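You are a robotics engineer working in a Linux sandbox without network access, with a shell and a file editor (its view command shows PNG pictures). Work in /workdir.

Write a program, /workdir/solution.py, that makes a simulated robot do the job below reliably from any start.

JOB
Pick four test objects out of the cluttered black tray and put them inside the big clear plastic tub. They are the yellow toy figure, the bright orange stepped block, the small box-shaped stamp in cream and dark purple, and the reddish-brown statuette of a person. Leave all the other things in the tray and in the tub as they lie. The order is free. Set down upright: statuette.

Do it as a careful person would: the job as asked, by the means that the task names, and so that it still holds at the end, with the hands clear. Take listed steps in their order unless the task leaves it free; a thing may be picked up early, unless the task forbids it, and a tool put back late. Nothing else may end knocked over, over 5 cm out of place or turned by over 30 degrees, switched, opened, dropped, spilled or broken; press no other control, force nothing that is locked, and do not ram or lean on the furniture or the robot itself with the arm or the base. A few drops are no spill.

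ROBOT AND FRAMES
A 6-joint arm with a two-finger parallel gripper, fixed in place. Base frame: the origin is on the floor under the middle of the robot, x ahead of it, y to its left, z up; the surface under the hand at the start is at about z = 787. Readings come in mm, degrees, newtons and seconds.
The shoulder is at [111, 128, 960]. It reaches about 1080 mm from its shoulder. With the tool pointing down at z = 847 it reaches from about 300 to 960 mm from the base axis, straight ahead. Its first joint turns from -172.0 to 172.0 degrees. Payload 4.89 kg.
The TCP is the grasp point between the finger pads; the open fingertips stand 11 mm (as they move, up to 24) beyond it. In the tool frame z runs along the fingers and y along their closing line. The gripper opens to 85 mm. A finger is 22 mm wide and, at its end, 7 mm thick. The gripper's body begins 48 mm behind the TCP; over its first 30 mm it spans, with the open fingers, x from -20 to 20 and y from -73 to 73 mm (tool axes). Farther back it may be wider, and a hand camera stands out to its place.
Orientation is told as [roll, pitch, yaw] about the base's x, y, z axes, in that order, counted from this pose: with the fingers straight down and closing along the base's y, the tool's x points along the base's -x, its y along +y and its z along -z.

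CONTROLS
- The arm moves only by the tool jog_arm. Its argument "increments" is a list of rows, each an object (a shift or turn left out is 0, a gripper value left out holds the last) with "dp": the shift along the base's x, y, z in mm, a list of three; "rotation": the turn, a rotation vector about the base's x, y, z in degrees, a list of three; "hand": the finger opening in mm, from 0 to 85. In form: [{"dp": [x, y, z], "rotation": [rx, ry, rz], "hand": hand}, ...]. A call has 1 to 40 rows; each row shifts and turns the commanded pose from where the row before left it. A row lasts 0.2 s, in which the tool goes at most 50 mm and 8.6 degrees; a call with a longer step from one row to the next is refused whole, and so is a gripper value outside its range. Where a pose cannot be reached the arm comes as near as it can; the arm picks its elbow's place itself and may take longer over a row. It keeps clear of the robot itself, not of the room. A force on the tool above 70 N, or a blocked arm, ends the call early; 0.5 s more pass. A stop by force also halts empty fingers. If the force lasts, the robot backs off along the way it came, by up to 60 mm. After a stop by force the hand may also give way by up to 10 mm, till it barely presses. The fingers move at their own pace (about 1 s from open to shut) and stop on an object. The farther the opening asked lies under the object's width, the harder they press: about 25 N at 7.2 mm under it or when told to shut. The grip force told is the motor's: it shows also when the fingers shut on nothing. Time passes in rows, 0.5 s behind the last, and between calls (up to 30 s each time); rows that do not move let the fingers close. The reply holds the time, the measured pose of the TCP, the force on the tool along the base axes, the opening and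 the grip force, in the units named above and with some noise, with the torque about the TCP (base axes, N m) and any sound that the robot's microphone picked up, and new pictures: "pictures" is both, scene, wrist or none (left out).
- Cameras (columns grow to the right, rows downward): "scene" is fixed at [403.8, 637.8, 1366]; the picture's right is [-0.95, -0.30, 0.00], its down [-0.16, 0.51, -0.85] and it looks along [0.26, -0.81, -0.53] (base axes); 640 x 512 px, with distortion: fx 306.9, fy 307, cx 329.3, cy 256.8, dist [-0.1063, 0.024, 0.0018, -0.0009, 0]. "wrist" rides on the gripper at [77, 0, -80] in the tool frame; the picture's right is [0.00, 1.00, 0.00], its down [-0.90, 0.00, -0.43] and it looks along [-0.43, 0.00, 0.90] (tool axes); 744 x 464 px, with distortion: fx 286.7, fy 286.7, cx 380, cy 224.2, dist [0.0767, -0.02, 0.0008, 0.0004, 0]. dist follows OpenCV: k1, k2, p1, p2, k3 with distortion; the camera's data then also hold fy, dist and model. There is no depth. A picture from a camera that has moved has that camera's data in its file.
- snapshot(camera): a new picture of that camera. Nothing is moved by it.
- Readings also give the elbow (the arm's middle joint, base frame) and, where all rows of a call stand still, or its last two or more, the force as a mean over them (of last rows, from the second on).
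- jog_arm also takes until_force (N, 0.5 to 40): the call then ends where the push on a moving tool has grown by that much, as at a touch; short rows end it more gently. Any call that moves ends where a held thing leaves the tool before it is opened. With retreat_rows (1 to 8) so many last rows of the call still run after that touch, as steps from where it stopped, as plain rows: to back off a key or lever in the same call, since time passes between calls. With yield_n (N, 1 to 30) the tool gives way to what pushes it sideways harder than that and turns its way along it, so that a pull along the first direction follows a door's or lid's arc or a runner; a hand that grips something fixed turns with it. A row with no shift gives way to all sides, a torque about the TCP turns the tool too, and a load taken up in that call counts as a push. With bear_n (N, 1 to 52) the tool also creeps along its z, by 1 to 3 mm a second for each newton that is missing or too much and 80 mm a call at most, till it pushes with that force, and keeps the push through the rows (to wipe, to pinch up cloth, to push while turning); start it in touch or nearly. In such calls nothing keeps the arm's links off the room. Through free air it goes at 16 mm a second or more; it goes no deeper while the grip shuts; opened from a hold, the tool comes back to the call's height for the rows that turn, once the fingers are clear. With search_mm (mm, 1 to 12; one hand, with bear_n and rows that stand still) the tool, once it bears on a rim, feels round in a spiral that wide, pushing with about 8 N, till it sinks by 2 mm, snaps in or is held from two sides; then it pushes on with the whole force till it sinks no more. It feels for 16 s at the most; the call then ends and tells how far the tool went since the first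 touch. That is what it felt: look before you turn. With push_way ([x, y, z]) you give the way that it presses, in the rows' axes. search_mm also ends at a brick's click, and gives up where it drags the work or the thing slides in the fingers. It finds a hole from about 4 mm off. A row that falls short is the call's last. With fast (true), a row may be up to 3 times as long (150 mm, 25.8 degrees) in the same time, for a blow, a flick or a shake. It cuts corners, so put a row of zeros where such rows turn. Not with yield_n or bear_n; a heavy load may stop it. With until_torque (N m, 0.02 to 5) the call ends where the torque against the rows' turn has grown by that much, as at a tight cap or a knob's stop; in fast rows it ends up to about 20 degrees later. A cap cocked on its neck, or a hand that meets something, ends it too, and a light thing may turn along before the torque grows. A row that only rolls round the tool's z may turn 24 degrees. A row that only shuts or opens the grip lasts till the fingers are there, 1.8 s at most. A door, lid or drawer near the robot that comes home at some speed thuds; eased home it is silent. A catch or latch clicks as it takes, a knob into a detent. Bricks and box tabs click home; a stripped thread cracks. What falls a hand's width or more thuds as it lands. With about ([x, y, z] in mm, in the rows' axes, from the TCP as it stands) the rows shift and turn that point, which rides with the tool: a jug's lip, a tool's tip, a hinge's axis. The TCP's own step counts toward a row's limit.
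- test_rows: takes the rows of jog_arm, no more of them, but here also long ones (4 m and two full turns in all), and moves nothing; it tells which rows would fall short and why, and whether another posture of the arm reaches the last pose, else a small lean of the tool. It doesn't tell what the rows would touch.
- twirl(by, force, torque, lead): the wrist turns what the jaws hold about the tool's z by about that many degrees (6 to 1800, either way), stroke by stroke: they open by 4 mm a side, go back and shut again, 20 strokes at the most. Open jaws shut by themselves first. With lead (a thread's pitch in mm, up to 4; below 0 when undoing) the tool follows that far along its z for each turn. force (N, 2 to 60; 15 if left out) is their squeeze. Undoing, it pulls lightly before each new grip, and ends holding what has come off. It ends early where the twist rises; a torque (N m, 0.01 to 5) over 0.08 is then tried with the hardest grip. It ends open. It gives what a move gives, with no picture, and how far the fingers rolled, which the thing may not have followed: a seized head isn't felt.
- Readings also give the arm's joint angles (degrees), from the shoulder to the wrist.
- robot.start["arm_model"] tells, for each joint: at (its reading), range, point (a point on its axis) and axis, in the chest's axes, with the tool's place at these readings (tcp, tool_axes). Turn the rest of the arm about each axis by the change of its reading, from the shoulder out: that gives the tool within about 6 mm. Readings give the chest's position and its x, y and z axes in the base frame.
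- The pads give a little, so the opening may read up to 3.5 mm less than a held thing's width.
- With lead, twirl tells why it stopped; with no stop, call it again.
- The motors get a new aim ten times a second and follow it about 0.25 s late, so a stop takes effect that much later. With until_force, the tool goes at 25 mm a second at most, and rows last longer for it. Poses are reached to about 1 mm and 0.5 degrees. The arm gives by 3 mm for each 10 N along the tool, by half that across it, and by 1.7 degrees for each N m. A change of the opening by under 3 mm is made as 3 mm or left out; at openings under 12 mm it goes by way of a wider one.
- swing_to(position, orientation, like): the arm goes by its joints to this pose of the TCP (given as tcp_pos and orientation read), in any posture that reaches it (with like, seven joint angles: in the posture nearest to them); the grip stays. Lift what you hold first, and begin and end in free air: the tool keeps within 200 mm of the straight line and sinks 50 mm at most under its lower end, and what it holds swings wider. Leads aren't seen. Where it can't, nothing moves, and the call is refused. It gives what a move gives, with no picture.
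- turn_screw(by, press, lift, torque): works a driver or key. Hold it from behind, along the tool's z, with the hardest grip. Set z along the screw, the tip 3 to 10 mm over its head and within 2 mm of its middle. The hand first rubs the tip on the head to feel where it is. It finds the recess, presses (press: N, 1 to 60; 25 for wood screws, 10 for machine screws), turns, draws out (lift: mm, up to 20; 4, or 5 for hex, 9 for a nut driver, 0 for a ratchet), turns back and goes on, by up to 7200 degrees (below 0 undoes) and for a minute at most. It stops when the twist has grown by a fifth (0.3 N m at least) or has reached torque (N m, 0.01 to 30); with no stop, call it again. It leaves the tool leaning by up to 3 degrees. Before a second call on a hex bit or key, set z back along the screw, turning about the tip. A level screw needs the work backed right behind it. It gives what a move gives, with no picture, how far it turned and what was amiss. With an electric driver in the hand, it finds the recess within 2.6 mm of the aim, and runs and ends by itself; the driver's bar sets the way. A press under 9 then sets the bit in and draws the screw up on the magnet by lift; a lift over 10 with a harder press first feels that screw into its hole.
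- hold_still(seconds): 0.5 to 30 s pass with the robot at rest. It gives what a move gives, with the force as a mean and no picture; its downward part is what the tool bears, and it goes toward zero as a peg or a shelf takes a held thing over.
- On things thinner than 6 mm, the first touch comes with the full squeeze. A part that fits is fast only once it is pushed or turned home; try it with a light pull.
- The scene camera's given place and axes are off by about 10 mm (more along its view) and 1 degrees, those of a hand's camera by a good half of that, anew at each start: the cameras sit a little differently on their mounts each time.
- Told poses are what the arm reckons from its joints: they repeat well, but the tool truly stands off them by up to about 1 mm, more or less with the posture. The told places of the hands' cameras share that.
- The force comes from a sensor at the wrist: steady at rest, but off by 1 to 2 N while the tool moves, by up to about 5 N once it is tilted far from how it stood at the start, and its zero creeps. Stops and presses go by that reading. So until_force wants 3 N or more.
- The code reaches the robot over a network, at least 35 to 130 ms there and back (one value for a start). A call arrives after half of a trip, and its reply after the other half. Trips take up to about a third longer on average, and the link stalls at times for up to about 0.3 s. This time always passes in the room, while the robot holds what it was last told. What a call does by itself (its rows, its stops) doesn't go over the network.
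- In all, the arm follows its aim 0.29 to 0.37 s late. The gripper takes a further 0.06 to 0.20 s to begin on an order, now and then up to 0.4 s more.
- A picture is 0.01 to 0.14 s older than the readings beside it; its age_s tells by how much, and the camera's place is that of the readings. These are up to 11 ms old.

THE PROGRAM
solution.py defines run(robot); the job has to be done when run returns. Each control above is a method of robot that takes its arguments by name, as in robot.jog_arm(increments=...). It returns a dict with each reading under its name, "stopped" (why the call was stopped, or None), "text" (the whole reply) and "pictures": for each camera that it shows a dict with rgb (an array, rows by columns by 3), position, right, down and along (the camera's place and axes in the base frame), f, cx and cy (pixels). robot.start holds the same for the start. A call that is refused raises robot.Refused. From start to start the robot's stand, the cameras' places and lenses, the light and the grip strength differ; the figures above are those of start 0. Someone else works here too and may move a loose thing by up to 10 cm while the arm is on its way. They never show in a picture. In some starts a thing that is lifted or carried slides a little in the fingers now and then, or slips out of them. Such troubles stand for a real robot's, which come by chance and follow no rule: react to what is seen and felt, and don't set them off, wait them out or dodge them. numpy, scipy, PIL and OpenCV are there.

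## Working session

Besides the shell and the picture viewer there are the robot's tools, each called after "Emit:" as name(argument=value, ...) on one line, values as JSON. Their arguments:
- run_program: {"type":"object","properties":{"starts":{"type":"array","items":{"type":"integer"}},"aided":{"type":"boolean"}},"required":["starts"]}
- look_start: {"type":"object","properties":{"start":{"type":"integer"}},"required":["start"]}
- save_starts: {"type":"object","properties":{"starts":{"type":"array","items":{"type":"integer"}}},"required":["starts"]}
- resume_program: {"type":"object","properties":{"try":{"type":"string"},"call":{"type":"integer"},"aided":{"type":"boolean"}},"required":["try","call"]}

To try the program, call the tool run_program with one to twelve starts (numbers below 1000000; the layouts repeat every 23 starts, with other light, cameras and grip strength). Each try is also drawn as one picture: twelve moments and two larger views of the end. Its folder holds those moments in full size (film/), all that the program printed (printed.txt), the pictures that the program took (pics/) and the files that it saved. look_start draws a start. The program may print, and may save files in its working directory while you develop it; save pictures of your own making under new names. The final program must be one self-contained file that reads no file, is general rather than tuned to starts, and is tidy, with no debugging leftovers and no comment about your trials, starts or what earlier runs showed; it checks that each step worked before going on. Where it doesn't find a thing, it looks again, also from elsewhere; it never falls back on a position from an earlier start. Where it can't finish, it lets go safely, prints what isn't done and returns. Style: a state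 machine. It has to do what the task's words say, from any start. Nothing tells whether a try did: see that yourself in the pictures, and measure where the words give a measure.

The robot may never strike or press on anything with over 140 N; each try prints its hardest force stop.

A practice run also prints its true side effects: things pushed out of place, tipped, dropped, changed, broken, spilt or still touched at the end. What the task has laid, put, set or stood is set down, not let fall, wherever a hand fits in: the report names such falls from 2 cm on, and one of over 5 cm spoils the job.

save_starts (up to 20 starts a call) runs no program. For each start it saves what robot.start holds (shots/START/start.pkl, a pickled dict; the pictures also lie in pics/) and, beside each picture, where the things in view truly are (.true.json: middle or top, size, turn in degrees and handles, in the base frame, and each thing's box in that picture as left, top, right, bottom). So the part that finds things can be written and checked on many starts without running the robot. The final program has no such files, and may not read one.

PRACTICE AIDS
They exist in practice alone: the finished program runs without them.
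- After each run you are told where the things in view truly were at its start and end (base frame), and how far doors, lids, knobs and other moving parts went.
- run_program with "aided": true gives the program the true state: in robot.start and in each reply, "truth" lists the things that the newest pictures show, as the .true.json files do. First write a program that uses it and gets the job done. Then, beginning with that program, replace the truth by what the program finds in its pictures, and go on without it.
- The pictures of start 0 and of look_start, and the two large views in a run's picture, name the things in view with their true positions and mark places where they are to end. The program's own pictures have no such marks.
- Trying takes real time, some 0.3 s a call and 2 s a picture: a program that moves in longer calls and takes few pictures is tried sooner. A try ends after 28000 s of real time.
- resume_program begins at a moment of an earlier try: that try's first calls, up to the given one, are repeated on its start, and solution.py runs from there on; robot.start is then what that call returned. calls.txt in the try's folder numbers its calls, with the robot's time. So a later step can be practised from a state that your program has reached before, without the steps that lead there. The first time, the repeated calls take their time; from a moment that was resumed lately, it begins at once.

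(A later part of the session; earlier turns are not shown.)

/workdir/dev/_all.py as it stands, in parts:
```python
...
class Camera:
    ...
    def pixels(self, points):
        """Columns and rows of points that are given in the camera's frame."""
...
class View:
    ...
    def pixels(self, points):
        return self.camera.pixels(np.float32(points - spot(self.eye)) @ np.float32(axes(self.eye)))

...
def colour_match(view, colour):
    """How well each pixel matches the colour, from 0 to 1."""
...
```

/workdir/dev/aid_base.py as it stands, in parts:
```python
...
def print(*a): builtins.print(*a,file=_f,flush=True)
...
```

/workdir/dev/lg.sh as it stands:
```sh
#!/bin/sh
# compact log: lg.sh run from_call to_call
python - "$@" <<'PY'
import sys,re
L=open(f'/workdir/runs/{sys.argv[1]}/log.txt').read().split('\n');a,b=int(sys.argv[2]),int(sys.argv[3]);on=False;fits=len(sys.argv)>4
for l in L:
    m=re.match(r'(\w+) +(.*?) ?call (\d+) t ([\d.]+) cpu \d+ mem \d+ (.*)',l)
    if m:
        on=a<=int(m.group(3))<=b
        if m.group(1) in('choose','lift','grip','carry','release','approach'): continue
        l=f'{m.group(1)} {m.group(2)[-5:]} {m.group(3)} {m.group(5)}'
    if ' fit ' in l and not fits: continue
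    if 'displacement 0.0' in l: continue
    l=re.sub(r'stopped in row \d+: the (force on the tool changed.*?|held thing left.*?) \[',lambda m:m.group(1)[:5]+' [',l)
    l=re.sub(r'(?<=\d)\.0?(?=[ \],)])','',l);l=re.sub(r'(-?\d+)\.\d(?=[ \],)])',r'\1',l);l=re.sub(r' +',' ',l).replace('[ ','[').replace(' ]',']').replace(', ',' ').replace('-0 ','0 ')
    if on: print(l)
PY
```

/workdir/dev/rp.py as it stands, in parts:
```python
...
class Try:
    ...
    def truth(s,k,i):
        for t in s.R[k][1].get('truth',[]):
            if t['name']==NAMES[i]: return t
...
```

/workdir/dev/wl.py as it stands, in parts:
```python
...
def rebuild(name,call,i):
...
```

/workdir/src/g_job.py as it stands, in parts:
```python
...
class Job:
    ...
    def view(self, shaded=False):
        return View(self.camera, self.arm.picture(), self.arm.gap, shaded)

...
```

View /workdir/runs/028_start75/film.png

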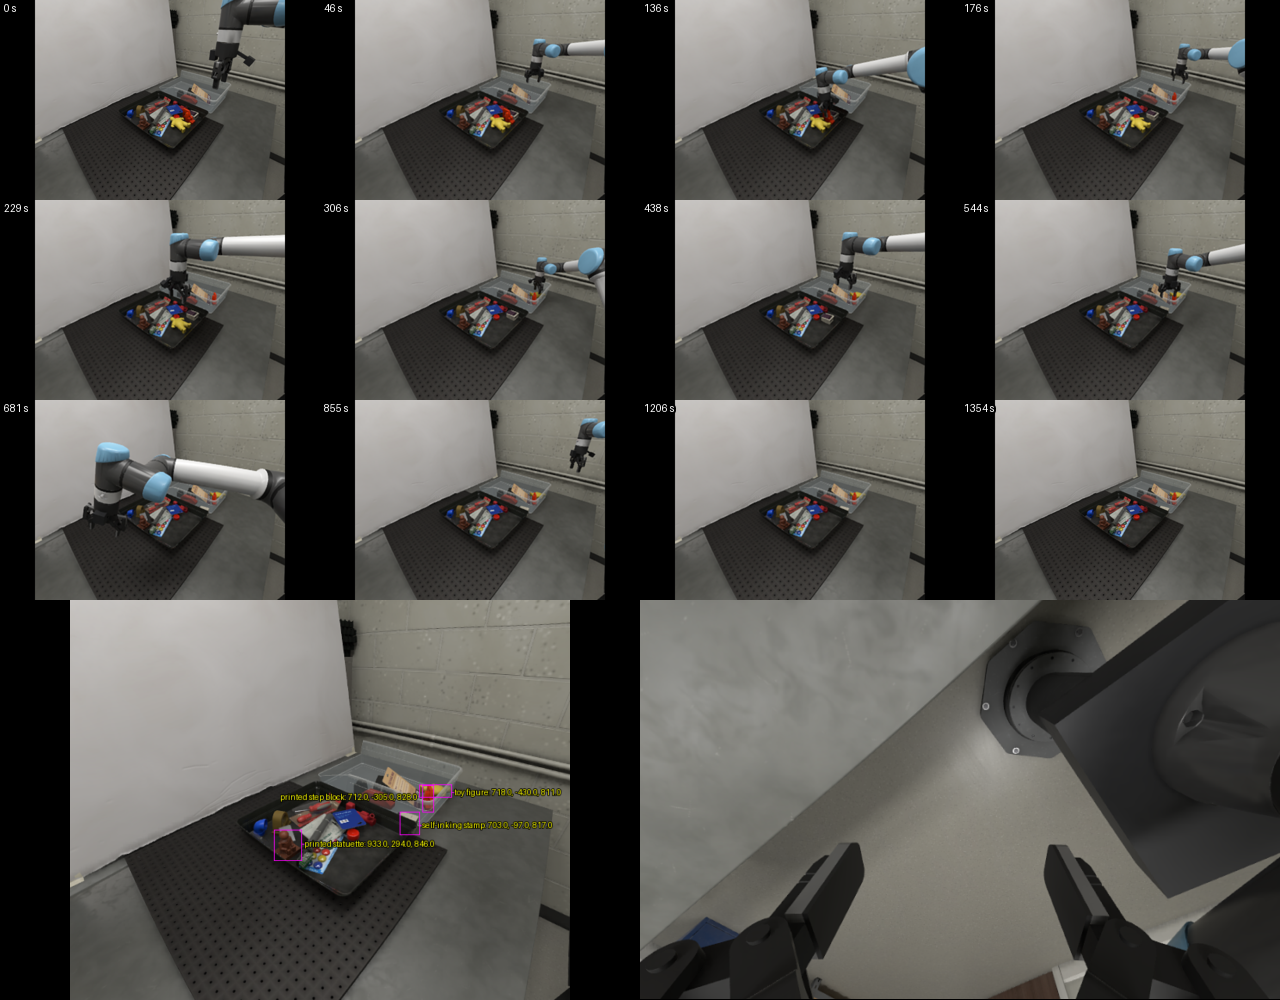

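```bash
cd /workdir; cat src/d_find.py; cat dev/rp.py dev/wl.py
```

```text
# ---------------------------------------------------------------- finding the things

def band(values, low, high, soft):
    """1 between low and high, 0 outside, with soft borders."""
    return np.clip(np.minimum(values - low, high - values) / soft + 0.5, 0, 1)


def balanced(view):
    return blur(np.float32(view.rgb), 0.7) * view.camera.balance


def hsv(view):
    hue, saturation, value = cv2.split(cv2.cvtColor(view.layer(balanced), cv2.COLOR_RGB2HSV))
    return (hue + 120) % 360 - 120, saturation, value


def colour_match(view, colour):
    """How well each pixel matches the colour, from 0 to 1."""
    hue, sat, value = view.layer(hsv)
    red = hue - 18 * (sat - 0.6)        # sheen turns the hue of red things as it pales them
    if colour == 'orange':
        deep = np.maximum(sat - 0.8, 0)
        match = band(red, 2.3 - 35 * deep, 10.5 + 60 * deep, 2.5) * band(sat, 0.48, 2, 0.1)
    elif colour == 'brown':
        match = band(red, 10.8, 22, 2.5) * band(sat, 0.23, 0.84, 0.08)
    elif colour == 'yellow':
        match = band(hue, 43 - 40 * np.maximum(sat - 0.6, 0), 64, 5) * band(sat, 0.38, 2, 0.12)
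    elif colour == 'purple':
        match = band(hue, -80, -25, 14) * band(sat, 0.07, 0.3, 0.04)
    elif colour == 'cream':
        match = band(hue, 14, 60, 14) * band(sat, 0.045, 0.2, 0.03) * band(value, 50, 999, 30)
    else:
        return 0.5 * band(sat, -1, 0.35, 0.1)
    own = match * value
    return match * band(value, 16, 999, 10) * np.minimum(own / (0.6 * cv2.dilate(own, np.ones((3, 3))) + 1e-3), 1)


def without(view, points, radius):
    """The pixels that show neither the gripper nor balls round these points."""
    free = view.layer(uncovered).copy()
    radii = 1.5 + radius * view.camera.matrix[0, 0] / norm(points - spot(view.eye))
    for column, row, size in zip(*view.pixels(points), radii):
        cv2.circle(free, (round(column), round(row)), round(size), 0, -1)
    return free


def telling(view, thing):
    """The pixels whose colour tells something about the thing."""
    if thing.name not in view.layers:
        view.layers[thing.name] = without(view, thing.lookalikes, 11)
    return view.layers[thing.name]


def evidence(view, thing, sigma):
    """For and against each of the thing's colours, in light and in shade, stacked in one tall picture."""
    key = (thing.name, sigma)
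    if key not in view.layers:
        dark = band(view.layer(hsv)[2], -99, 36, 20)
        sheets = []
        for colour in thing.colours:
            lit = 2 * colour_match(view, colour) - 1
            shaded = np.maximum(lit, 0.9 * dark - 1)
            sheets += [np.pad(blur(sheet * telling(view, thing), sigma), ((1, 1), (0, 0))) for sheet in (lit, shaded)]
        view.layers[key] = np.int16(np.vstack(sheets) * 1000)
    return view.layers[key]


def outlook(thing, view, poses, count):
    """Where the thing's points show in the view at each pose, and the solid angle that each fills."""
    points, normals = thing.points[:count], thing.normals[:count]
    relative = np.float32(inverse(view.eye) @ poses)
    seen = placed(relative, points)
    eyes = -np.einsum('nij,ni->nj', axes(relative), spot(relative))
    facing = np.maximum(eyes @ normals.T - np.sum(points * normals, 1), 0)
    square = np.einsum('npi,npi->np', seen, seen)
    solid = facing / (square * np.sqrt(square)) * thing.visible[np.argmax(eyes @ SIGHTS.T, 1), :count]
    return *view.camera.pixels(seen), solid * (4 / count)


def agreement(thing, views, poses, count, sigma, centre):
    """How much of its own colours the thing's outline would hold at each pose; about 1 at best."""
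    total = np.zeros(len(poses))
    for first in range(0, len(poses), 200):
        some = poses[first:first + 200]
        sideways = some[:, 2, :3] @ thing.normals[:count].T < 0.4
        for view in views:
            sheet = 2 * thing.labels[:count] + (sideways | view.shaded)
            columns, rows, solid = outlook(thing, view, some, count)
            height = view.camera.shape[0]
            found = lookup(evidence(view, thing, sigma), columns, rows.clip(-1, height) + 1 + sheet * (height + 2))
            total[first:first + 200] += np.sum(found * solid, 1) * norm(spot(view.eye) - centre) ** 2
    return total / (1000 * len(views))


def purity(thing, views, at):
    """The mean evidence over what shows of the thing at this pose, from -1 to 1."""
    centre, shown = spot(at), 0.05 * len(views)
    for view in views:
        columns, rows, solid = outlook(thing, view, at[None], 1200)
        solid = solid * (np.array(thing.colours)[thing.labels[:1200]] != 'dark')
        shown += np.sum(lookup(telling(view, thing), columns, rows) * solid) * norm(spot(view.eye) - centre) ** 2
    return agreement(thing, views, at[None], 1200, 1, centre)[0] * len(views) / shown


def convincing(thing, views, at):
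    return agreement(thing, views, at[None], 1200, 1, spot(at))[0] > 0.1 and purity(thing, views, at) > 0.1


def forget(views, everything=False):
    """Frees the evidence that was worked out from the views, or all their layers."""
    for view in views:
        view.layers = {key: layer for key, layer in view.layers.items() if callable(key) and not everything}


def climb(score, seeds, reach, rounds, trials=24, shrink=0.8):
    """Random search from each seed; reach is the first spread of turns and shifts, in the base frame
    (six numbers) or as a matrix whose rows are the free ways. Gives poses and scores, best first."""
    random = np.random.default_rng(0)
    reach = np.diag(reach) if np.ndim(reach) == 1 else np.array(reach)
    poses, every = seeds.copy(), np.arange(len(seeds))
    for k in range(rounds):
        steps = random.standard_normal((trials // 2, len(reach))) @ reach * shrink ** k
        steps = np.vstack([np.zeros(6), steps, -steps])
        scores = score(nudged(poses[:, None], steps).reshape(-1, 4, 4)).reshape(len(poses), -1)
        order = np.argsort(-scores, 1)
        blend = nudged(poses, steps[order[:, :max(3, trials // 6)]].mean(1))
        poses = np.where((score(blend) > scores.max(1))[:, None, None], blend, nudged(poses, steps[order[:, 0]]))
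    scores = score(poses)
    order = every[np.argsort(-scores)]
    return poses[order], scores[order]


def nudged(poses, steps):
    return pose(turn(steps[..., :3]) @ axes(poses), spot(poses) + steps[..., 3:])


def distinct(poses, count, degrees):
    """The first poses that are turned by so much against each other."""
    kept, free = [], np.ones(len(poses), bool)
    while free.any() and len(kept) < count:
        kept.append(free.argmax())
        free &= np.einsum('nij,ij->n', axes(poses), axes(poses[kept[-1]])) < 1 + 2 * np.cos(np.radians(degrees))
    return poses[kept]


def fitness(thing, views, centre, count, sigma):
    """A score for poses of a thing that lies somewhere: it likes to rest flat and can't sink in the table."""
    def score(poses):
        lowest = np.min(poses[:, 2, :3] @ thing.points[:300].T, 1) + poses[:, 2, 3]
        return (agreement(thing, views, poses, count, sigma, centre)
                - 0.01 * np.maximum(TABLE - 2 - lowest, 0) - 0.001 * np.minimum(thing.tilt(poses), 20))
    return score


def likeliest(thing, views, poses):
    """The pose that suits the views best; one that lies flat is preferred to one that needs a support."""
    scores = fitness(thing, views, spot(poses).mean(0), 2400, 1)(poses)
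    return poses[np.argmax(scores + 0.07 * np.abs(scores) * (thing.tilt(poses) < 7))]


def refine(thing, views, seeds):
    """The best pose near the seeds."""
    centre = spot(seeds[0])
    poses, _ = climb(fitness(thing, views, centre, 700, 2), seeds, [5, 5, 5, 3, 3, 3], 9)
    best = likeliest(thing, views, poses)
    return climb(fitness(thing, views, centre, 2400, 1), best[None], [2, 2, 2, 1, 1, 1], 12, 30, 0.85)[0][0]


def fit(thing, views, centre):
    """The best pose of a thing that lies about there, in whatever way."""
    ups = np.vstack([thing.rests, sphere_points(90)])
    rotations = (yawed(np.arange(0, 360, 15))[:, None] @ turn(shortest_turn(ups, UP))).reshape(-1, 3, 3)
    seeds = pose(rotations, centre - rotations @ thing.middle)
    rough = fitness(thing, views, centre, 220, 3.5)
    seeds = distinct(seeds[np.argsort(-rough(seeds))], 50, 24)
    seeds, _ = climb(rough, seeds, [8, 8, 8, 7, 7, 8], 7, 18)
    return refine(thing, views, distinct(seeds, 8, 15))


def mottle(thing, view, at):
    """How badly the shading on the thing's belly suits its form at this pose; NaN if too little of it shows."""
    points, normals = thing.belly
    facing = np.sum(unit(placed(inverse(at), spot(view.eye)[None]) - points) * normals, 1)
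    own = view.sample(colour_match(view, thing.colours[0]) * view.layer(uncovered), placed(at, points))
    used = (facing > 0.5) & (own > 0.5)
    if used.sum() < 300:
        return np.nan
    points, normals = points[used], normals[used]
    shades = np.log(view.sample(view.layer(hsv)[2], placed(at, points)) + 5)
    terms = np.c_[np.ones(len(points)), points[:, :2], normals, normals[:, :1] * normals[:, :2]]
    return np.log(np.abs(shades - terms @ np.linalg.lstsq(terms, shades, rcond=None)[0]).mean() + 1e-4)


def sided(thing, views, at):
    """A thing with a belly has the same outline face up and face down: its shading tells which it is."""
    if not len(thing.belly[0]):
        return at
    twins = np.array([at, refine(thing, views, (at @ pose(turn([180, 0, 0]), np.zeros(3)))[None])])
    contrasts = [mottle(thing, view, twins[0]) - mottle(thing, view, twins[1]) for view in views]
    known = [0, 0] if thing.pose is None else thing.moved(thing.pose, twins) < 15
    return twins[int(np.nansum(contrasts) + 0.4 * known[1] > 0.4 * known[0])]


LEVEL = np.eye(6)[2:5]       # the ways in which a thing can move on a floor


def seated(thing, views, at, floor):
    """The pose made exact if the thing lies flat, and if it lies on the floor at this height."""
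    if thing.tilt(at) > 9:
        return at
    rest = thing.rests[angle(thing.rests, at[2, :3]).argmin()]
    flat, z = pose(axes(at) @ turn(shortest_turn(rest, at[2, :3])), spot(at)), floor - np.min(thing.skin @ rest)
    flat[2, 3] = z if abs(z - at[2, 3]) < 7 else at[2, 3] - 1.5
    score = fitness(thing, views, spot(at), 2400, 1)
    poses, scores = climb(score, flat[None], 1.5 * LEVEL, 8)
    return poses[0] if scores[0] > 0.85 * score(at[None])[0] else at


def overlap(thing, view):
    """A score for poses of a thing that is close to the camera: the evidence within its outline, as a share
    of all that speaks for it in the picture."""
    height, width = view.camera.shape
    sheets = evidence(view, thing, 1.5).reshape(-1, 2, height + 2, width).mean(1, np.float32)[:, 1:-1:3, ::3]
    sheets /= max(sheets.max(0).clip(0).sum(), 1e5)

    def score(poses):
        seen = placed(np.float32(inverse(view.eye) @ poses), thing.scales.reshape(-1, 3))
        corners = np.int32(np.stack(view.camera.pixels(seen), -1) * (8 / 3))
        corners = corners.reshape(len(poses), len(thing.scales), -1, 2)
        depths, scores = norm(seen).reshape(corners.shape[:3]).mean(2), []
        for outlines, order in zip(corners, np.argsort(-depths)):
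            canvas = np.zeros(sheets.shape[1:], np.uint8)
            for k in order:
                cv2.fillConvexPoly(canvas, cv2.convexHull(outlines[k]), thing.scale_labels[k] + 1, cv2.LINE_4, 3)
            scores.append(sum(np.sum(sheet, where=canvas == k) for k, sheet in enumerate(sheets, 1)))
        return np.array(scores)
    return score


def displacement(thing, view):
    """How far from its last place the thing shows in this one view."""
    score = overlap(thing, view)
    seeds = shifted(thing.pose, at_level(lattice(*[np.arange(-48, 49, 12)] * 2).reshape(-1, 2), 0))
    here = climb(score, thing.pose[None], 1.5 * LEVEL, 4, 12)[1][0]
    poses, scores = climb(score, seeds[np.argsort(-score(seeds))[:3]], [[6], [5], [5]] * LEVEL, 7, 12)
    if here <= 0:
        return np.inf
    return thing.moved(thing.pose, poses[0]) if scores[0] > 1.15 * here else 0


def in_hand(thing, view, tool, grasp):
    """The tool's pose in the thing's frame, as the thing now sits between the pads."""
    expected, fits = tool @ inverse(grasp.hold), overlap(thing, view)
    pivot, (across, closing, ahead) = placed(expected, grasp.patch[None])[0], axes(tool).T
    swings = turn(np.outer(np.arange(-96, 97, 12), closing))
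    seeds = pose(swings @ axes(expected), pivot + swings @ (spot(expected) - pivot))
    seeds = shifted(seeds[:, None], -np.outer(np.arange(-7, 36, 7), UP)).reshape(-1, 4, 4)
    scale = max(fits(seeds).max(), 0.02)

    def score(poses):
        return fits(poses) / scale - 0.002 * thing.moved(expected, poses)

    play = 1 + abs(view.gap - grasp.width) / 4
    ways = [np.r_[5 * closing, 0, 0, 0], np.r_[0, 0, 0, 3 * across], np.r_[0, 0, 0, 4 * ahead],
            np.r_[0, 0, 0, 0.5 * play * closing], np.r_[0.7 * play * across, 0, 0, 0],
            np.r_[0.7 * play * ahead, 0, 0, 0]]
    poses, _ = climb(score, seeds[np.argsort(-score(seeds))[:4]], ways, 4, 18)
    poses, scores = climb(score, poses[:1], 0.7 * np.array(ways), 12, 24, 0.88)
    return inverse(poses[0]) @ tool if scores[0] > score(expected[None])[0] + 0.02 else grasp.hold


ROOM = np.float32(lattice(np.arange(170, 1200, 8), np.arange(-760, 680, 8), np.arange(TABLE + 12, TABLE + 190, 12)))


def votes(thing, views):
    """For each place over the table, how much the views agree that the thing's colours show there."""
    total, seen = 0, 0.5
    for view in views:
        match = sum(colour_match(view, colour) * (0.5 if colour == 'cream' else 1)
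                    for colour in thing.colours if colour != 'dark')
        sigma = 9 * view.camera.matrix[0, 0] / (view.eye[2, 3] - TABLE)
        free = telling(view, thing)
        both = view.sample(blur(np.dstack([np.float32(match) * free, free]), sigma), ROOM)
        total, seen = total + both[..., 0], seen + both[..., 1]
    return ndimage.gaussian_filter((total / (seen + 1)) ** 2, 1)


def peaks(volume, count):
    """The middles of the strongest heaps of votes."""
    volume, found = volume.copy(), []
    floor = max(0.003, 0.12 * volume.max())
    while len(found) < count and volume.max() > floor:
        top = np.unravel_index(volume.argmax(), volume.shape)
        near = norm(ROOM[..., :2] - ROOM[top][:2]) < 45
        weight = np.maximum(volume[near] - 0.5 * volume[top], 0)
        found.append(weight @ ROOM[near] / weight.sum())
        volume[near] = 0
    return found
"replay helper: views of a finished try by call number"
from data import *
import glob,re
class Try:
    def __init__(s,name):
        s.dir=f'/workdir/runs/{name}';s.R=pickle.load(open(s.dir+'/replies.pkl','rb'))
        s.w=pickle.load(open(sorted(glob.glob(s.dir+'/w*.pkl'))[0],'rb'))
        s.files=dict(zip([k for k in range(len(s.R)) if s.has(k)],sorted(glob.glob(s.dir+'/pics/*_wrist.png'))))
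        assert len(s.files)==sum(s.has(k) for k in range(len(s.R)))==len(glob.glob(s.dir+'/pics/*_wrist.png'))
        s.cam=Camera(s.pic(0),s.tool(0));s.cam.error=s.w['error'];s.cam.balance=s.w['balance']
        s.log=open(s.dir+'/log.txt').read().split('\n')
    def tool(s,k):
        r=s.R[k][1];return pose(Rotation.from_euler('xyz',r['orientation'],degrees=True).as_matrix()@DOWN,r['tcp_pos'])
    def has(s,k): return 'wrist' in s.R[k][1]['pictures']
    def pic(s,k):
        p=dict(s.R[k][1]['pictures']['wrist']);p['rgb']=cv2.imread(s.files[k])[...,::-1].copy();return p
    def view(s,k,shaded=False):
        v=View(s.cam,s.pic(k),s.R[k][1]['finger_gap'],shaded);v.at=s.tool(k);return v
    def truth(s,k,i):
        for t in s.R[k][1].get('truth',[]):
            if t['name']==NAMES[i]: return t
    def world(s,k):
        f=max((int(re.search(r'w(\d+).pkl',f).group(1)),f) for f in glob.glob(s.dir+'/w*.pkl') if int(re.search(r'w(\d+).pkl',f).group(1))<=k)[1]
        return pickle.load(open(f,'rb'))
"a Job rebuilt from a logged try"
from rp import *
import types
_P={}
def rebuild(name,call,i):
    T=Try(name); w=T.world(call)
    st=dict(T.R[0][1]); st['pictures']={'wrist':T.pic(0)}
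    job=Job.__new__(Job)
    if 'job' not in _P: _P['job']=Job(types.SimpleNamespace(start=st))
    job=_P['job']; job.arm=Arm(types.SimpleNamespace(start=st)); job.camera=T.cam; world=job.world
    for b,p in zip((world.tub,world.tray),w['bins']): b.pose=p; b.stand()
    for t,p in zip(world.things,w['poses']): t.pose=p; t.blocked=[]
    inside=world.tub.depth>3
    world.clutter=np.float32(w['loose']*~inside); world.contents=np.float32(w['loose']*inside)
    job.thing=world.things[i]; job.queue=[job.thing]; job.arm.note(T.R[call][1]); job.table_known=job.tub_known=True
    return T,job
```

```bash
cd /workdir; dev/lg.sh 028_start75 132 141 fits; ls runs/028_start75/pics | head -150 | tail -40; grep -n "" runs/028_start75/calls.txt | sed -n 130,142p | cut -c1-200
```

```text
recover stamp 132 [681 -132 1018 0 0 -47] gap 0.0
 fit ple stamp score -0.09 purity -0.23 [689 -116 828 -111 13 -113] False
 fit ple stamp score 0.06 purity 0.36 [445 48 967 -1 -6 78] False
 located False ple stamp False true ([703 -97 817] -33 90)
inspect stamp 137 [700 -194 1051 0 0 80] gap 85.2
 fit ple stamp score -0.11 purity -0.15 [703 -94 817 -87 -6 6] False
 fit ple stamp score -0.06 purity -0.53 [690 1 978 -93 -38 -98] False
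 located False ple stamp False true ([703 -97 817] -33 90)
inspect stamp 141 [700 -193 967 0 0 80] gap 85.2
search stamp 141 [700 -193 967 0 0 80] gap 85.2
106_wrist.json
106_wrist.png
107_wrist.json
107_wrist.png
110_wrist.json
110_wrist.png
113_wrist.json
113_wrist.png
115_wrist.json
115_wrist.png
116_wrist.json
116_wrist.png
117_wrist.json
117_wrist.png
118_wrist.json
118_wrist.png
119_wrist.json
119_wrist.png
120_wrist.json
120_wrist.png
122_wrist.json
122_wrist.png
124_wrist.json
124_wrist.png
125_wrist.json
125_wrist.png
129_wrist.json
129_wrist.png
135_wrist.json
135_wrist.png
136_wrist.json
136_wrist.png
138_wrist.json
138_wrist.png
139_wrist.json
139_wrist.png
140_wrist.json
140_wrist.png
141_wrist.json
141_wrist.png
130:130 519.5 s jog_arm
131:131 520.5 s jog_arm
132:132 521.4 s jog_arm
133:133 522.8 s jog_arm
134:134 527.6 s jog_arm
135:135 530.9 s jog_arm
136:136 535.0 s jog_arm
137:137 539.0 s jog_arm
138:138 544.2 s jog_arm
139:139 552.1 s jog_arm
140:140 555.5 s jog_arm
141:141 559.6 s jog_arm
142:142 565.4 s jog_arm
```

```bash
cd /workdir/dev; cat > t75.py <<'E'
from wl import *
T,job=rebuild('028_start75',141,2)
th=job.thing
tiles=[]
for k in (134,135,136,137,138,139,140,141):
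    v=T.view(k); c,r=v.pixels(np.array([[703,-97,817.]]))
    c,r=int(c[0]),int(r[0]); im=np.pad(v.rgb,((80,80),(80,80),(0,0)))
    m=np.dstack([colour_match(v,'purple'),colour_match(v,'cream'),0*colour_match(v,'cream')])*255
    m=np.pad(np.uint8(m),((80,80),(80,80),(0,0)))
    tiles.append(np.vstack([cv2.resize(x[r:r+160,c:c+160],None,fx=2,fy=2,interpolation=cv2.INTER_CUBIC) for x in (im,m)]))
cv2.imwrite('/workdir/dev/o.png',np.vstack([np.hstack(tiles[:4]),np.hstack(tiles[4:])])[...,::-1])
print(T.truth(141,2))
E
python t75.py; grep -n "stamp" -i ../src/c_shapes.py; cat ../src/c_shapes.py
```

```text
{'name': 'self-inking stamp', 'centre': [703.0, -97.0, 817.0], 'size': [60.0, 36.0, 66.0], 'yaw': -33.0, 'tilt': 90, 'foot_top_z': [787.0, 847.0]}
166:    stamp = Thing(
167:        'cream and purple stamp', (43, 30, 18),
183:    return [block, toy, stamp, statuette]


# ---------------------------------------------------------------- the four things

def box(middle, half, rounding=0.0):
    def distance(p):
        q = np.abs(p - middle) - half + rounding
        return norm(np.maximum(q, 0)) + np.minimum(q.max(-1), 0) - rounding
    return distance


def egg(middle, radii):
    def distance(p):
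        q = (p - middle) / radii + 1e-6
        return norm(q) * (norm(q) - 1) / norm(q / radii)
    return distance


def limb(start, end, start_radius, end_radius):
    def distance(p):
        line = np.subtract(end, start)
        t = np.clip((p - start) @ line / (line @ line), 0, 1)
        return norm(p - start - t[..., None] * line) - start_radius - t * (end_radius - start_radius)
    return distance


def polygon_distance(corners, p):
    """Signed distance of points in the plane from a polygon, negative inside."""
    corners = np.asarray(corners, float)
    nearest, inside = np.inf, False
    for a, b in zip(corners, np.roll(corners, -1, 0)):
        edge, q = b - a, p - a
        nearest = np.minimum(nearest, norm(q - np.clip(q @ edge / (edge @ edge), 0, 1)[..., None] * edge))
        left = (edge[0] * q[..., 1] - edge[1] * q[..., 0]) * edge[1] > 0
        inside = inside ^ (((a[1] > p[..., 1]) != (b[1] > p[..., 1])) & left)
    return np.where(inside, -nearest, nearest)


def prism(axis, low, high, corners):
    def distance(p):
        flat = polygon_distance(corners, np.delete(p, axis, -1))
        lengthwise = np.maximum(low - p[..., axis], p[..., axis] - high)
        return np.hypot(np.maximum(flat, 0), np.maximum(lengthwise, 0)) + np.minimum(np.maximum(flat, lengthwise), 0)
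    return distance


def cut(part, level):
    """The part without what lies under this level."""
    return lambda p: np.maximum(part(p), level - p[..., 2])


def paired(part):
    """The part and its mirror image across y."""
    return lambda p: part(np.stack([p[..., 0], np.abs(p[..., 1]), p[..., 2]], -1))


def sphere_points(count):
    z = 1 - (2 * np.arange(count) + 1) / count
    around = np.arange(count) * np.pi * (3 - np.sqrt(5))
    return np.stack([np.sqrt(1 - z * z) * np.cos(around), np.sqrt(1 - z * z) * np.sin(around), z], 1)


def spread(points, count):
    """Indices of points in an order that covers the cloud evenly from the first on."""
    order, gaps = [0], np.full(len(points), np.inf)
    for _ in range(min(count, len(points)) - 1):
        gaps = np.minimum(gaps, norm(points - points[order[-1]]))
        order.append(gaps.argmax())
    return order


def scales(points, labels):
    """Small overlapping convex pieces of a skin, each of one colour: their corners and their colours."""
    corners, colours = [], []
    for label in np.unique(labels):
        own = points[labels == label]
        gaps = norm(own[:, None] - own[spread(own, len(own) // 40 + 2)])
        for piece in (gaps < gaps.min(1, keepdims=True) + 5).T:
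            corners.append(own[piece][np.argmax(own[piece] @ sphere_points(40).T, 0)])
            colours.append(int(label))
    return np.array(corners), colours


class Field:
    """Distances on a regular grid; beyond the grid its border values hold."""

    def __init__(self, values, corner, cell):
        self.values, self.corner, self.cell = np.float32(values), np.asarray(corner, float), cell

    def __call__(self, points):
        index = np.moveaxis((points - self.corner) / self.cell, -1, 0)
        return ndimage.map_coordinates(self.values, index, order=1, mode='nearest')


SIGHTS = sphere_points(300)


class Thing:
    """A thing's shape and colours, and where it was last seen. It is given by its half size, its parts (signed
    distance functions) for each colour, and the lines along which the fingers may close on it."""

    def __init__(self, name, half, parts, pinch_axes, ends, other_rests, upright=False, belly=0):
        self.name, self.pinch_axes, self.upright = name, unit(np.array(pinch_axes)), upright
        self.rests = unit(np.array(ends + other_rests, float))     # its directions that point up when it lies still
        self.ends = self.rests[:len(ends)]                         # those of them that it may be left with
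        self.colours = list(parts)
        self.pose = self.pinches = None
        self.lookalikes = np.zeros((0, 3))      # points that fill other things of its colours
        self.blocked = []       # poses at which it could not be set down
        self.stops = []         # the sides that were up when it was put on the table to be taken anew
        grid = lattice(*[np.arange(-h - 12.3, h + 13, 1.5) for h in half])
        per_colour = np.array([np.min([part(grid) for part in group], 0) for group in parts.values()])
        values = per_colour.min(0)
        self.distance = Field(values, grid[0, 0, 0], 1.5)
        self.middle = grid[values < 0].mean(0)
        skin = np.abs(values) < 0.75
        normals = unit(np.stack(np.gradient(values), -1)[skin])
        self.skin = grid[skin] - normals * values[skin][:, None]
        trunk = (norm(self.skin[:, :2]) < belly) & (np.abs(normals[:, 2]) > 0.6)
        self.belly = self.skin[trunk], normals[trunk]              # where its front differs from its back
        order = spread(self.skin, 2400)
        self.points, self.normals = np.float32(self.skin[order]), np.float32(normals[order])
        self.labels = per_colour.argmin(0)[skin][order]
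        self.radius = norm(self.points).max()
        self.scales, self.scale_labels = scales(self.points, self.labels)
        self.visible = np.ones((len(SIGHTS), len(order)), bool)
        solid = np.pad(values < 0, 1)
        for run in np.arange(2, 80, 3.0):
            ahead = self.points + 1.2 * self.normals + run * SIGHTS[:, None]
            index = np.rint((ahead - grid[0, 0, 0]) / 1.5).astype(int) + 1
            self.visible &= ~solid.take(np.ravel_multi_index(np.moveaxis(index, -1, 0), solid.shape, mode='clip'))

    def centre(self, at=None):
        return placed(self.pose if at is None else at, self.middle[None])[0]

    def tilt(self, poses):
        """How far it is from lying still on a level floor."""
        return angle(poses[..., None, 2, :3], self.rests).min(-1)

    def moved(self, start, poses):
        """How far its points go on average from one pose to the others."""
        return norm(placed(poses, self.points[:30]) - placed(start, self.points[:30])).mean(-1)


def make_things():
    """The four things, each in its own frame, in the order in which they are moved."""
    x, y, z = np.eye(3)
    slants = [y + x, y - x, y + z, y - z]
    block = Thing(
        'orange stepped block', (49, 17, 38),
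        {'orange': [prism(1, -16.5, -3.2, [(-49, -37.5), (49, -37.5), (49, 37.5), (3, 37), (-12.5, 1.5),
                                           (-26.5, -1.5), (-32, -19.5), (-49, -22.5)]),
                    prism(1, -6, 16.5, [(-49, -37.5), (10.5, -37.5), (11.5, 28), (0, 27), (-4.5, 15), (-5, -7),
                                        (-22.5, -6), (-23, -22), (-49, -22)])]},
        pinch_axes=[x, y, z], ends=[z, y, -y], other_rests=[(0.75, 0, -0.66), (-0.46, -0.89, 0), -x])
    toy = Thing(
        'yellow toy figure', (72, 60, 23),
        {'yellow': [cut(egg((-3, 0, -2.2), (40, 33, 24.7)), -21), egg((27, 0, 0.5), (16, 27.5, 14.5)),
                    egg((56, 0, 1), (16, 15.5, 15.5)), limb((30, 0, 0.5), (50, 0, 2), 14, 12),
                    paired(limb((-14, 14.5, -2), (-46, 23, -3), 18, 15.7)),
                    paired(box((-63, 29, -1.5), (7, 11.5, 17.5), 4.5)),
                    paired(limb((28.5, 13, 0), (15.5, 39, 0.5), 13, 10.5)),
                    paired(egg((8.5, 52.5, 0.5), (10, 8, 6))), paired(limb((5, 47, 0), (-3, 49, 0.5), 2.5, 3))]},
        pinch_axes=[y, z, x] + slants + [slant + 1.5 * y for slant in slants],
        ends=[z], other_rests=[(0.11, 0, -1), x], belly=34)
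    stamp = Thing(
        'cream and purple stamp', (43, 30, 18),
        {'cream': [paired(prism(1, 24, 30, [(-33, -17), (-8, -18), (32, -13), (32, 13), (-8, 18), (-33, 17)])),
                   box((-28.5, 0, 15.5), (4.5, 26, 1.8)), box((-28.5, 0, -15.5), (4.5, 26, 1.8))],
         'purple': [box((12, 0, 0), (24, 23.5, 16.5), 1)],
         'dark': [box((39, 0, 0), (4, 22, 14), 2), box((-16, 0, 0), (5, 17, 13)), box((-11, 0, 0), (2, 22, 15))]},
        pinch_axes=[y, z], ends=[z, -z, x, y, -y], other_rests=[-x])
    statuette = Thing(
        'reddish-brown statuette', (29, 35, 44),
        {'brown': [box((0, 0, -36.5), (28.5, 34.5, 7), 0.5), limb((6, 0, -26), (6.5, 0, -1), 15.5, 15),
                   egg((7, 0, 4.5), (14, 19, 9)), egg((6, 0, 29), (14.7, 14.7, 14.7)),
                   limb((6, 0, 8), (6, 0, 20), 6, 6), paired(limb((7, 20, 6), (2, 21.5, -12), 5, 5.5)),
                   paired(limb((1.5, 21.5, -11.5), (-13.5, 14.5, -16.5), 5.5, 5)),
                   paired(limb((0, 9, -23), (-19, 11, -24), 7, 6)),
                   paired(box((-23, 10.5, -19), (3.5, 5.5, 10), 2.5))]},
        pinch_axes=[x, y, z, x + z, x - z] + slants,
        ends=[z], other_rests=[(-1, 0, -0.13), (1, 0, -0.1), (0, 1, -0.26), (0, -1, -0.26)], upright=True)
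    return [block, toy, stamp, statuette]
```

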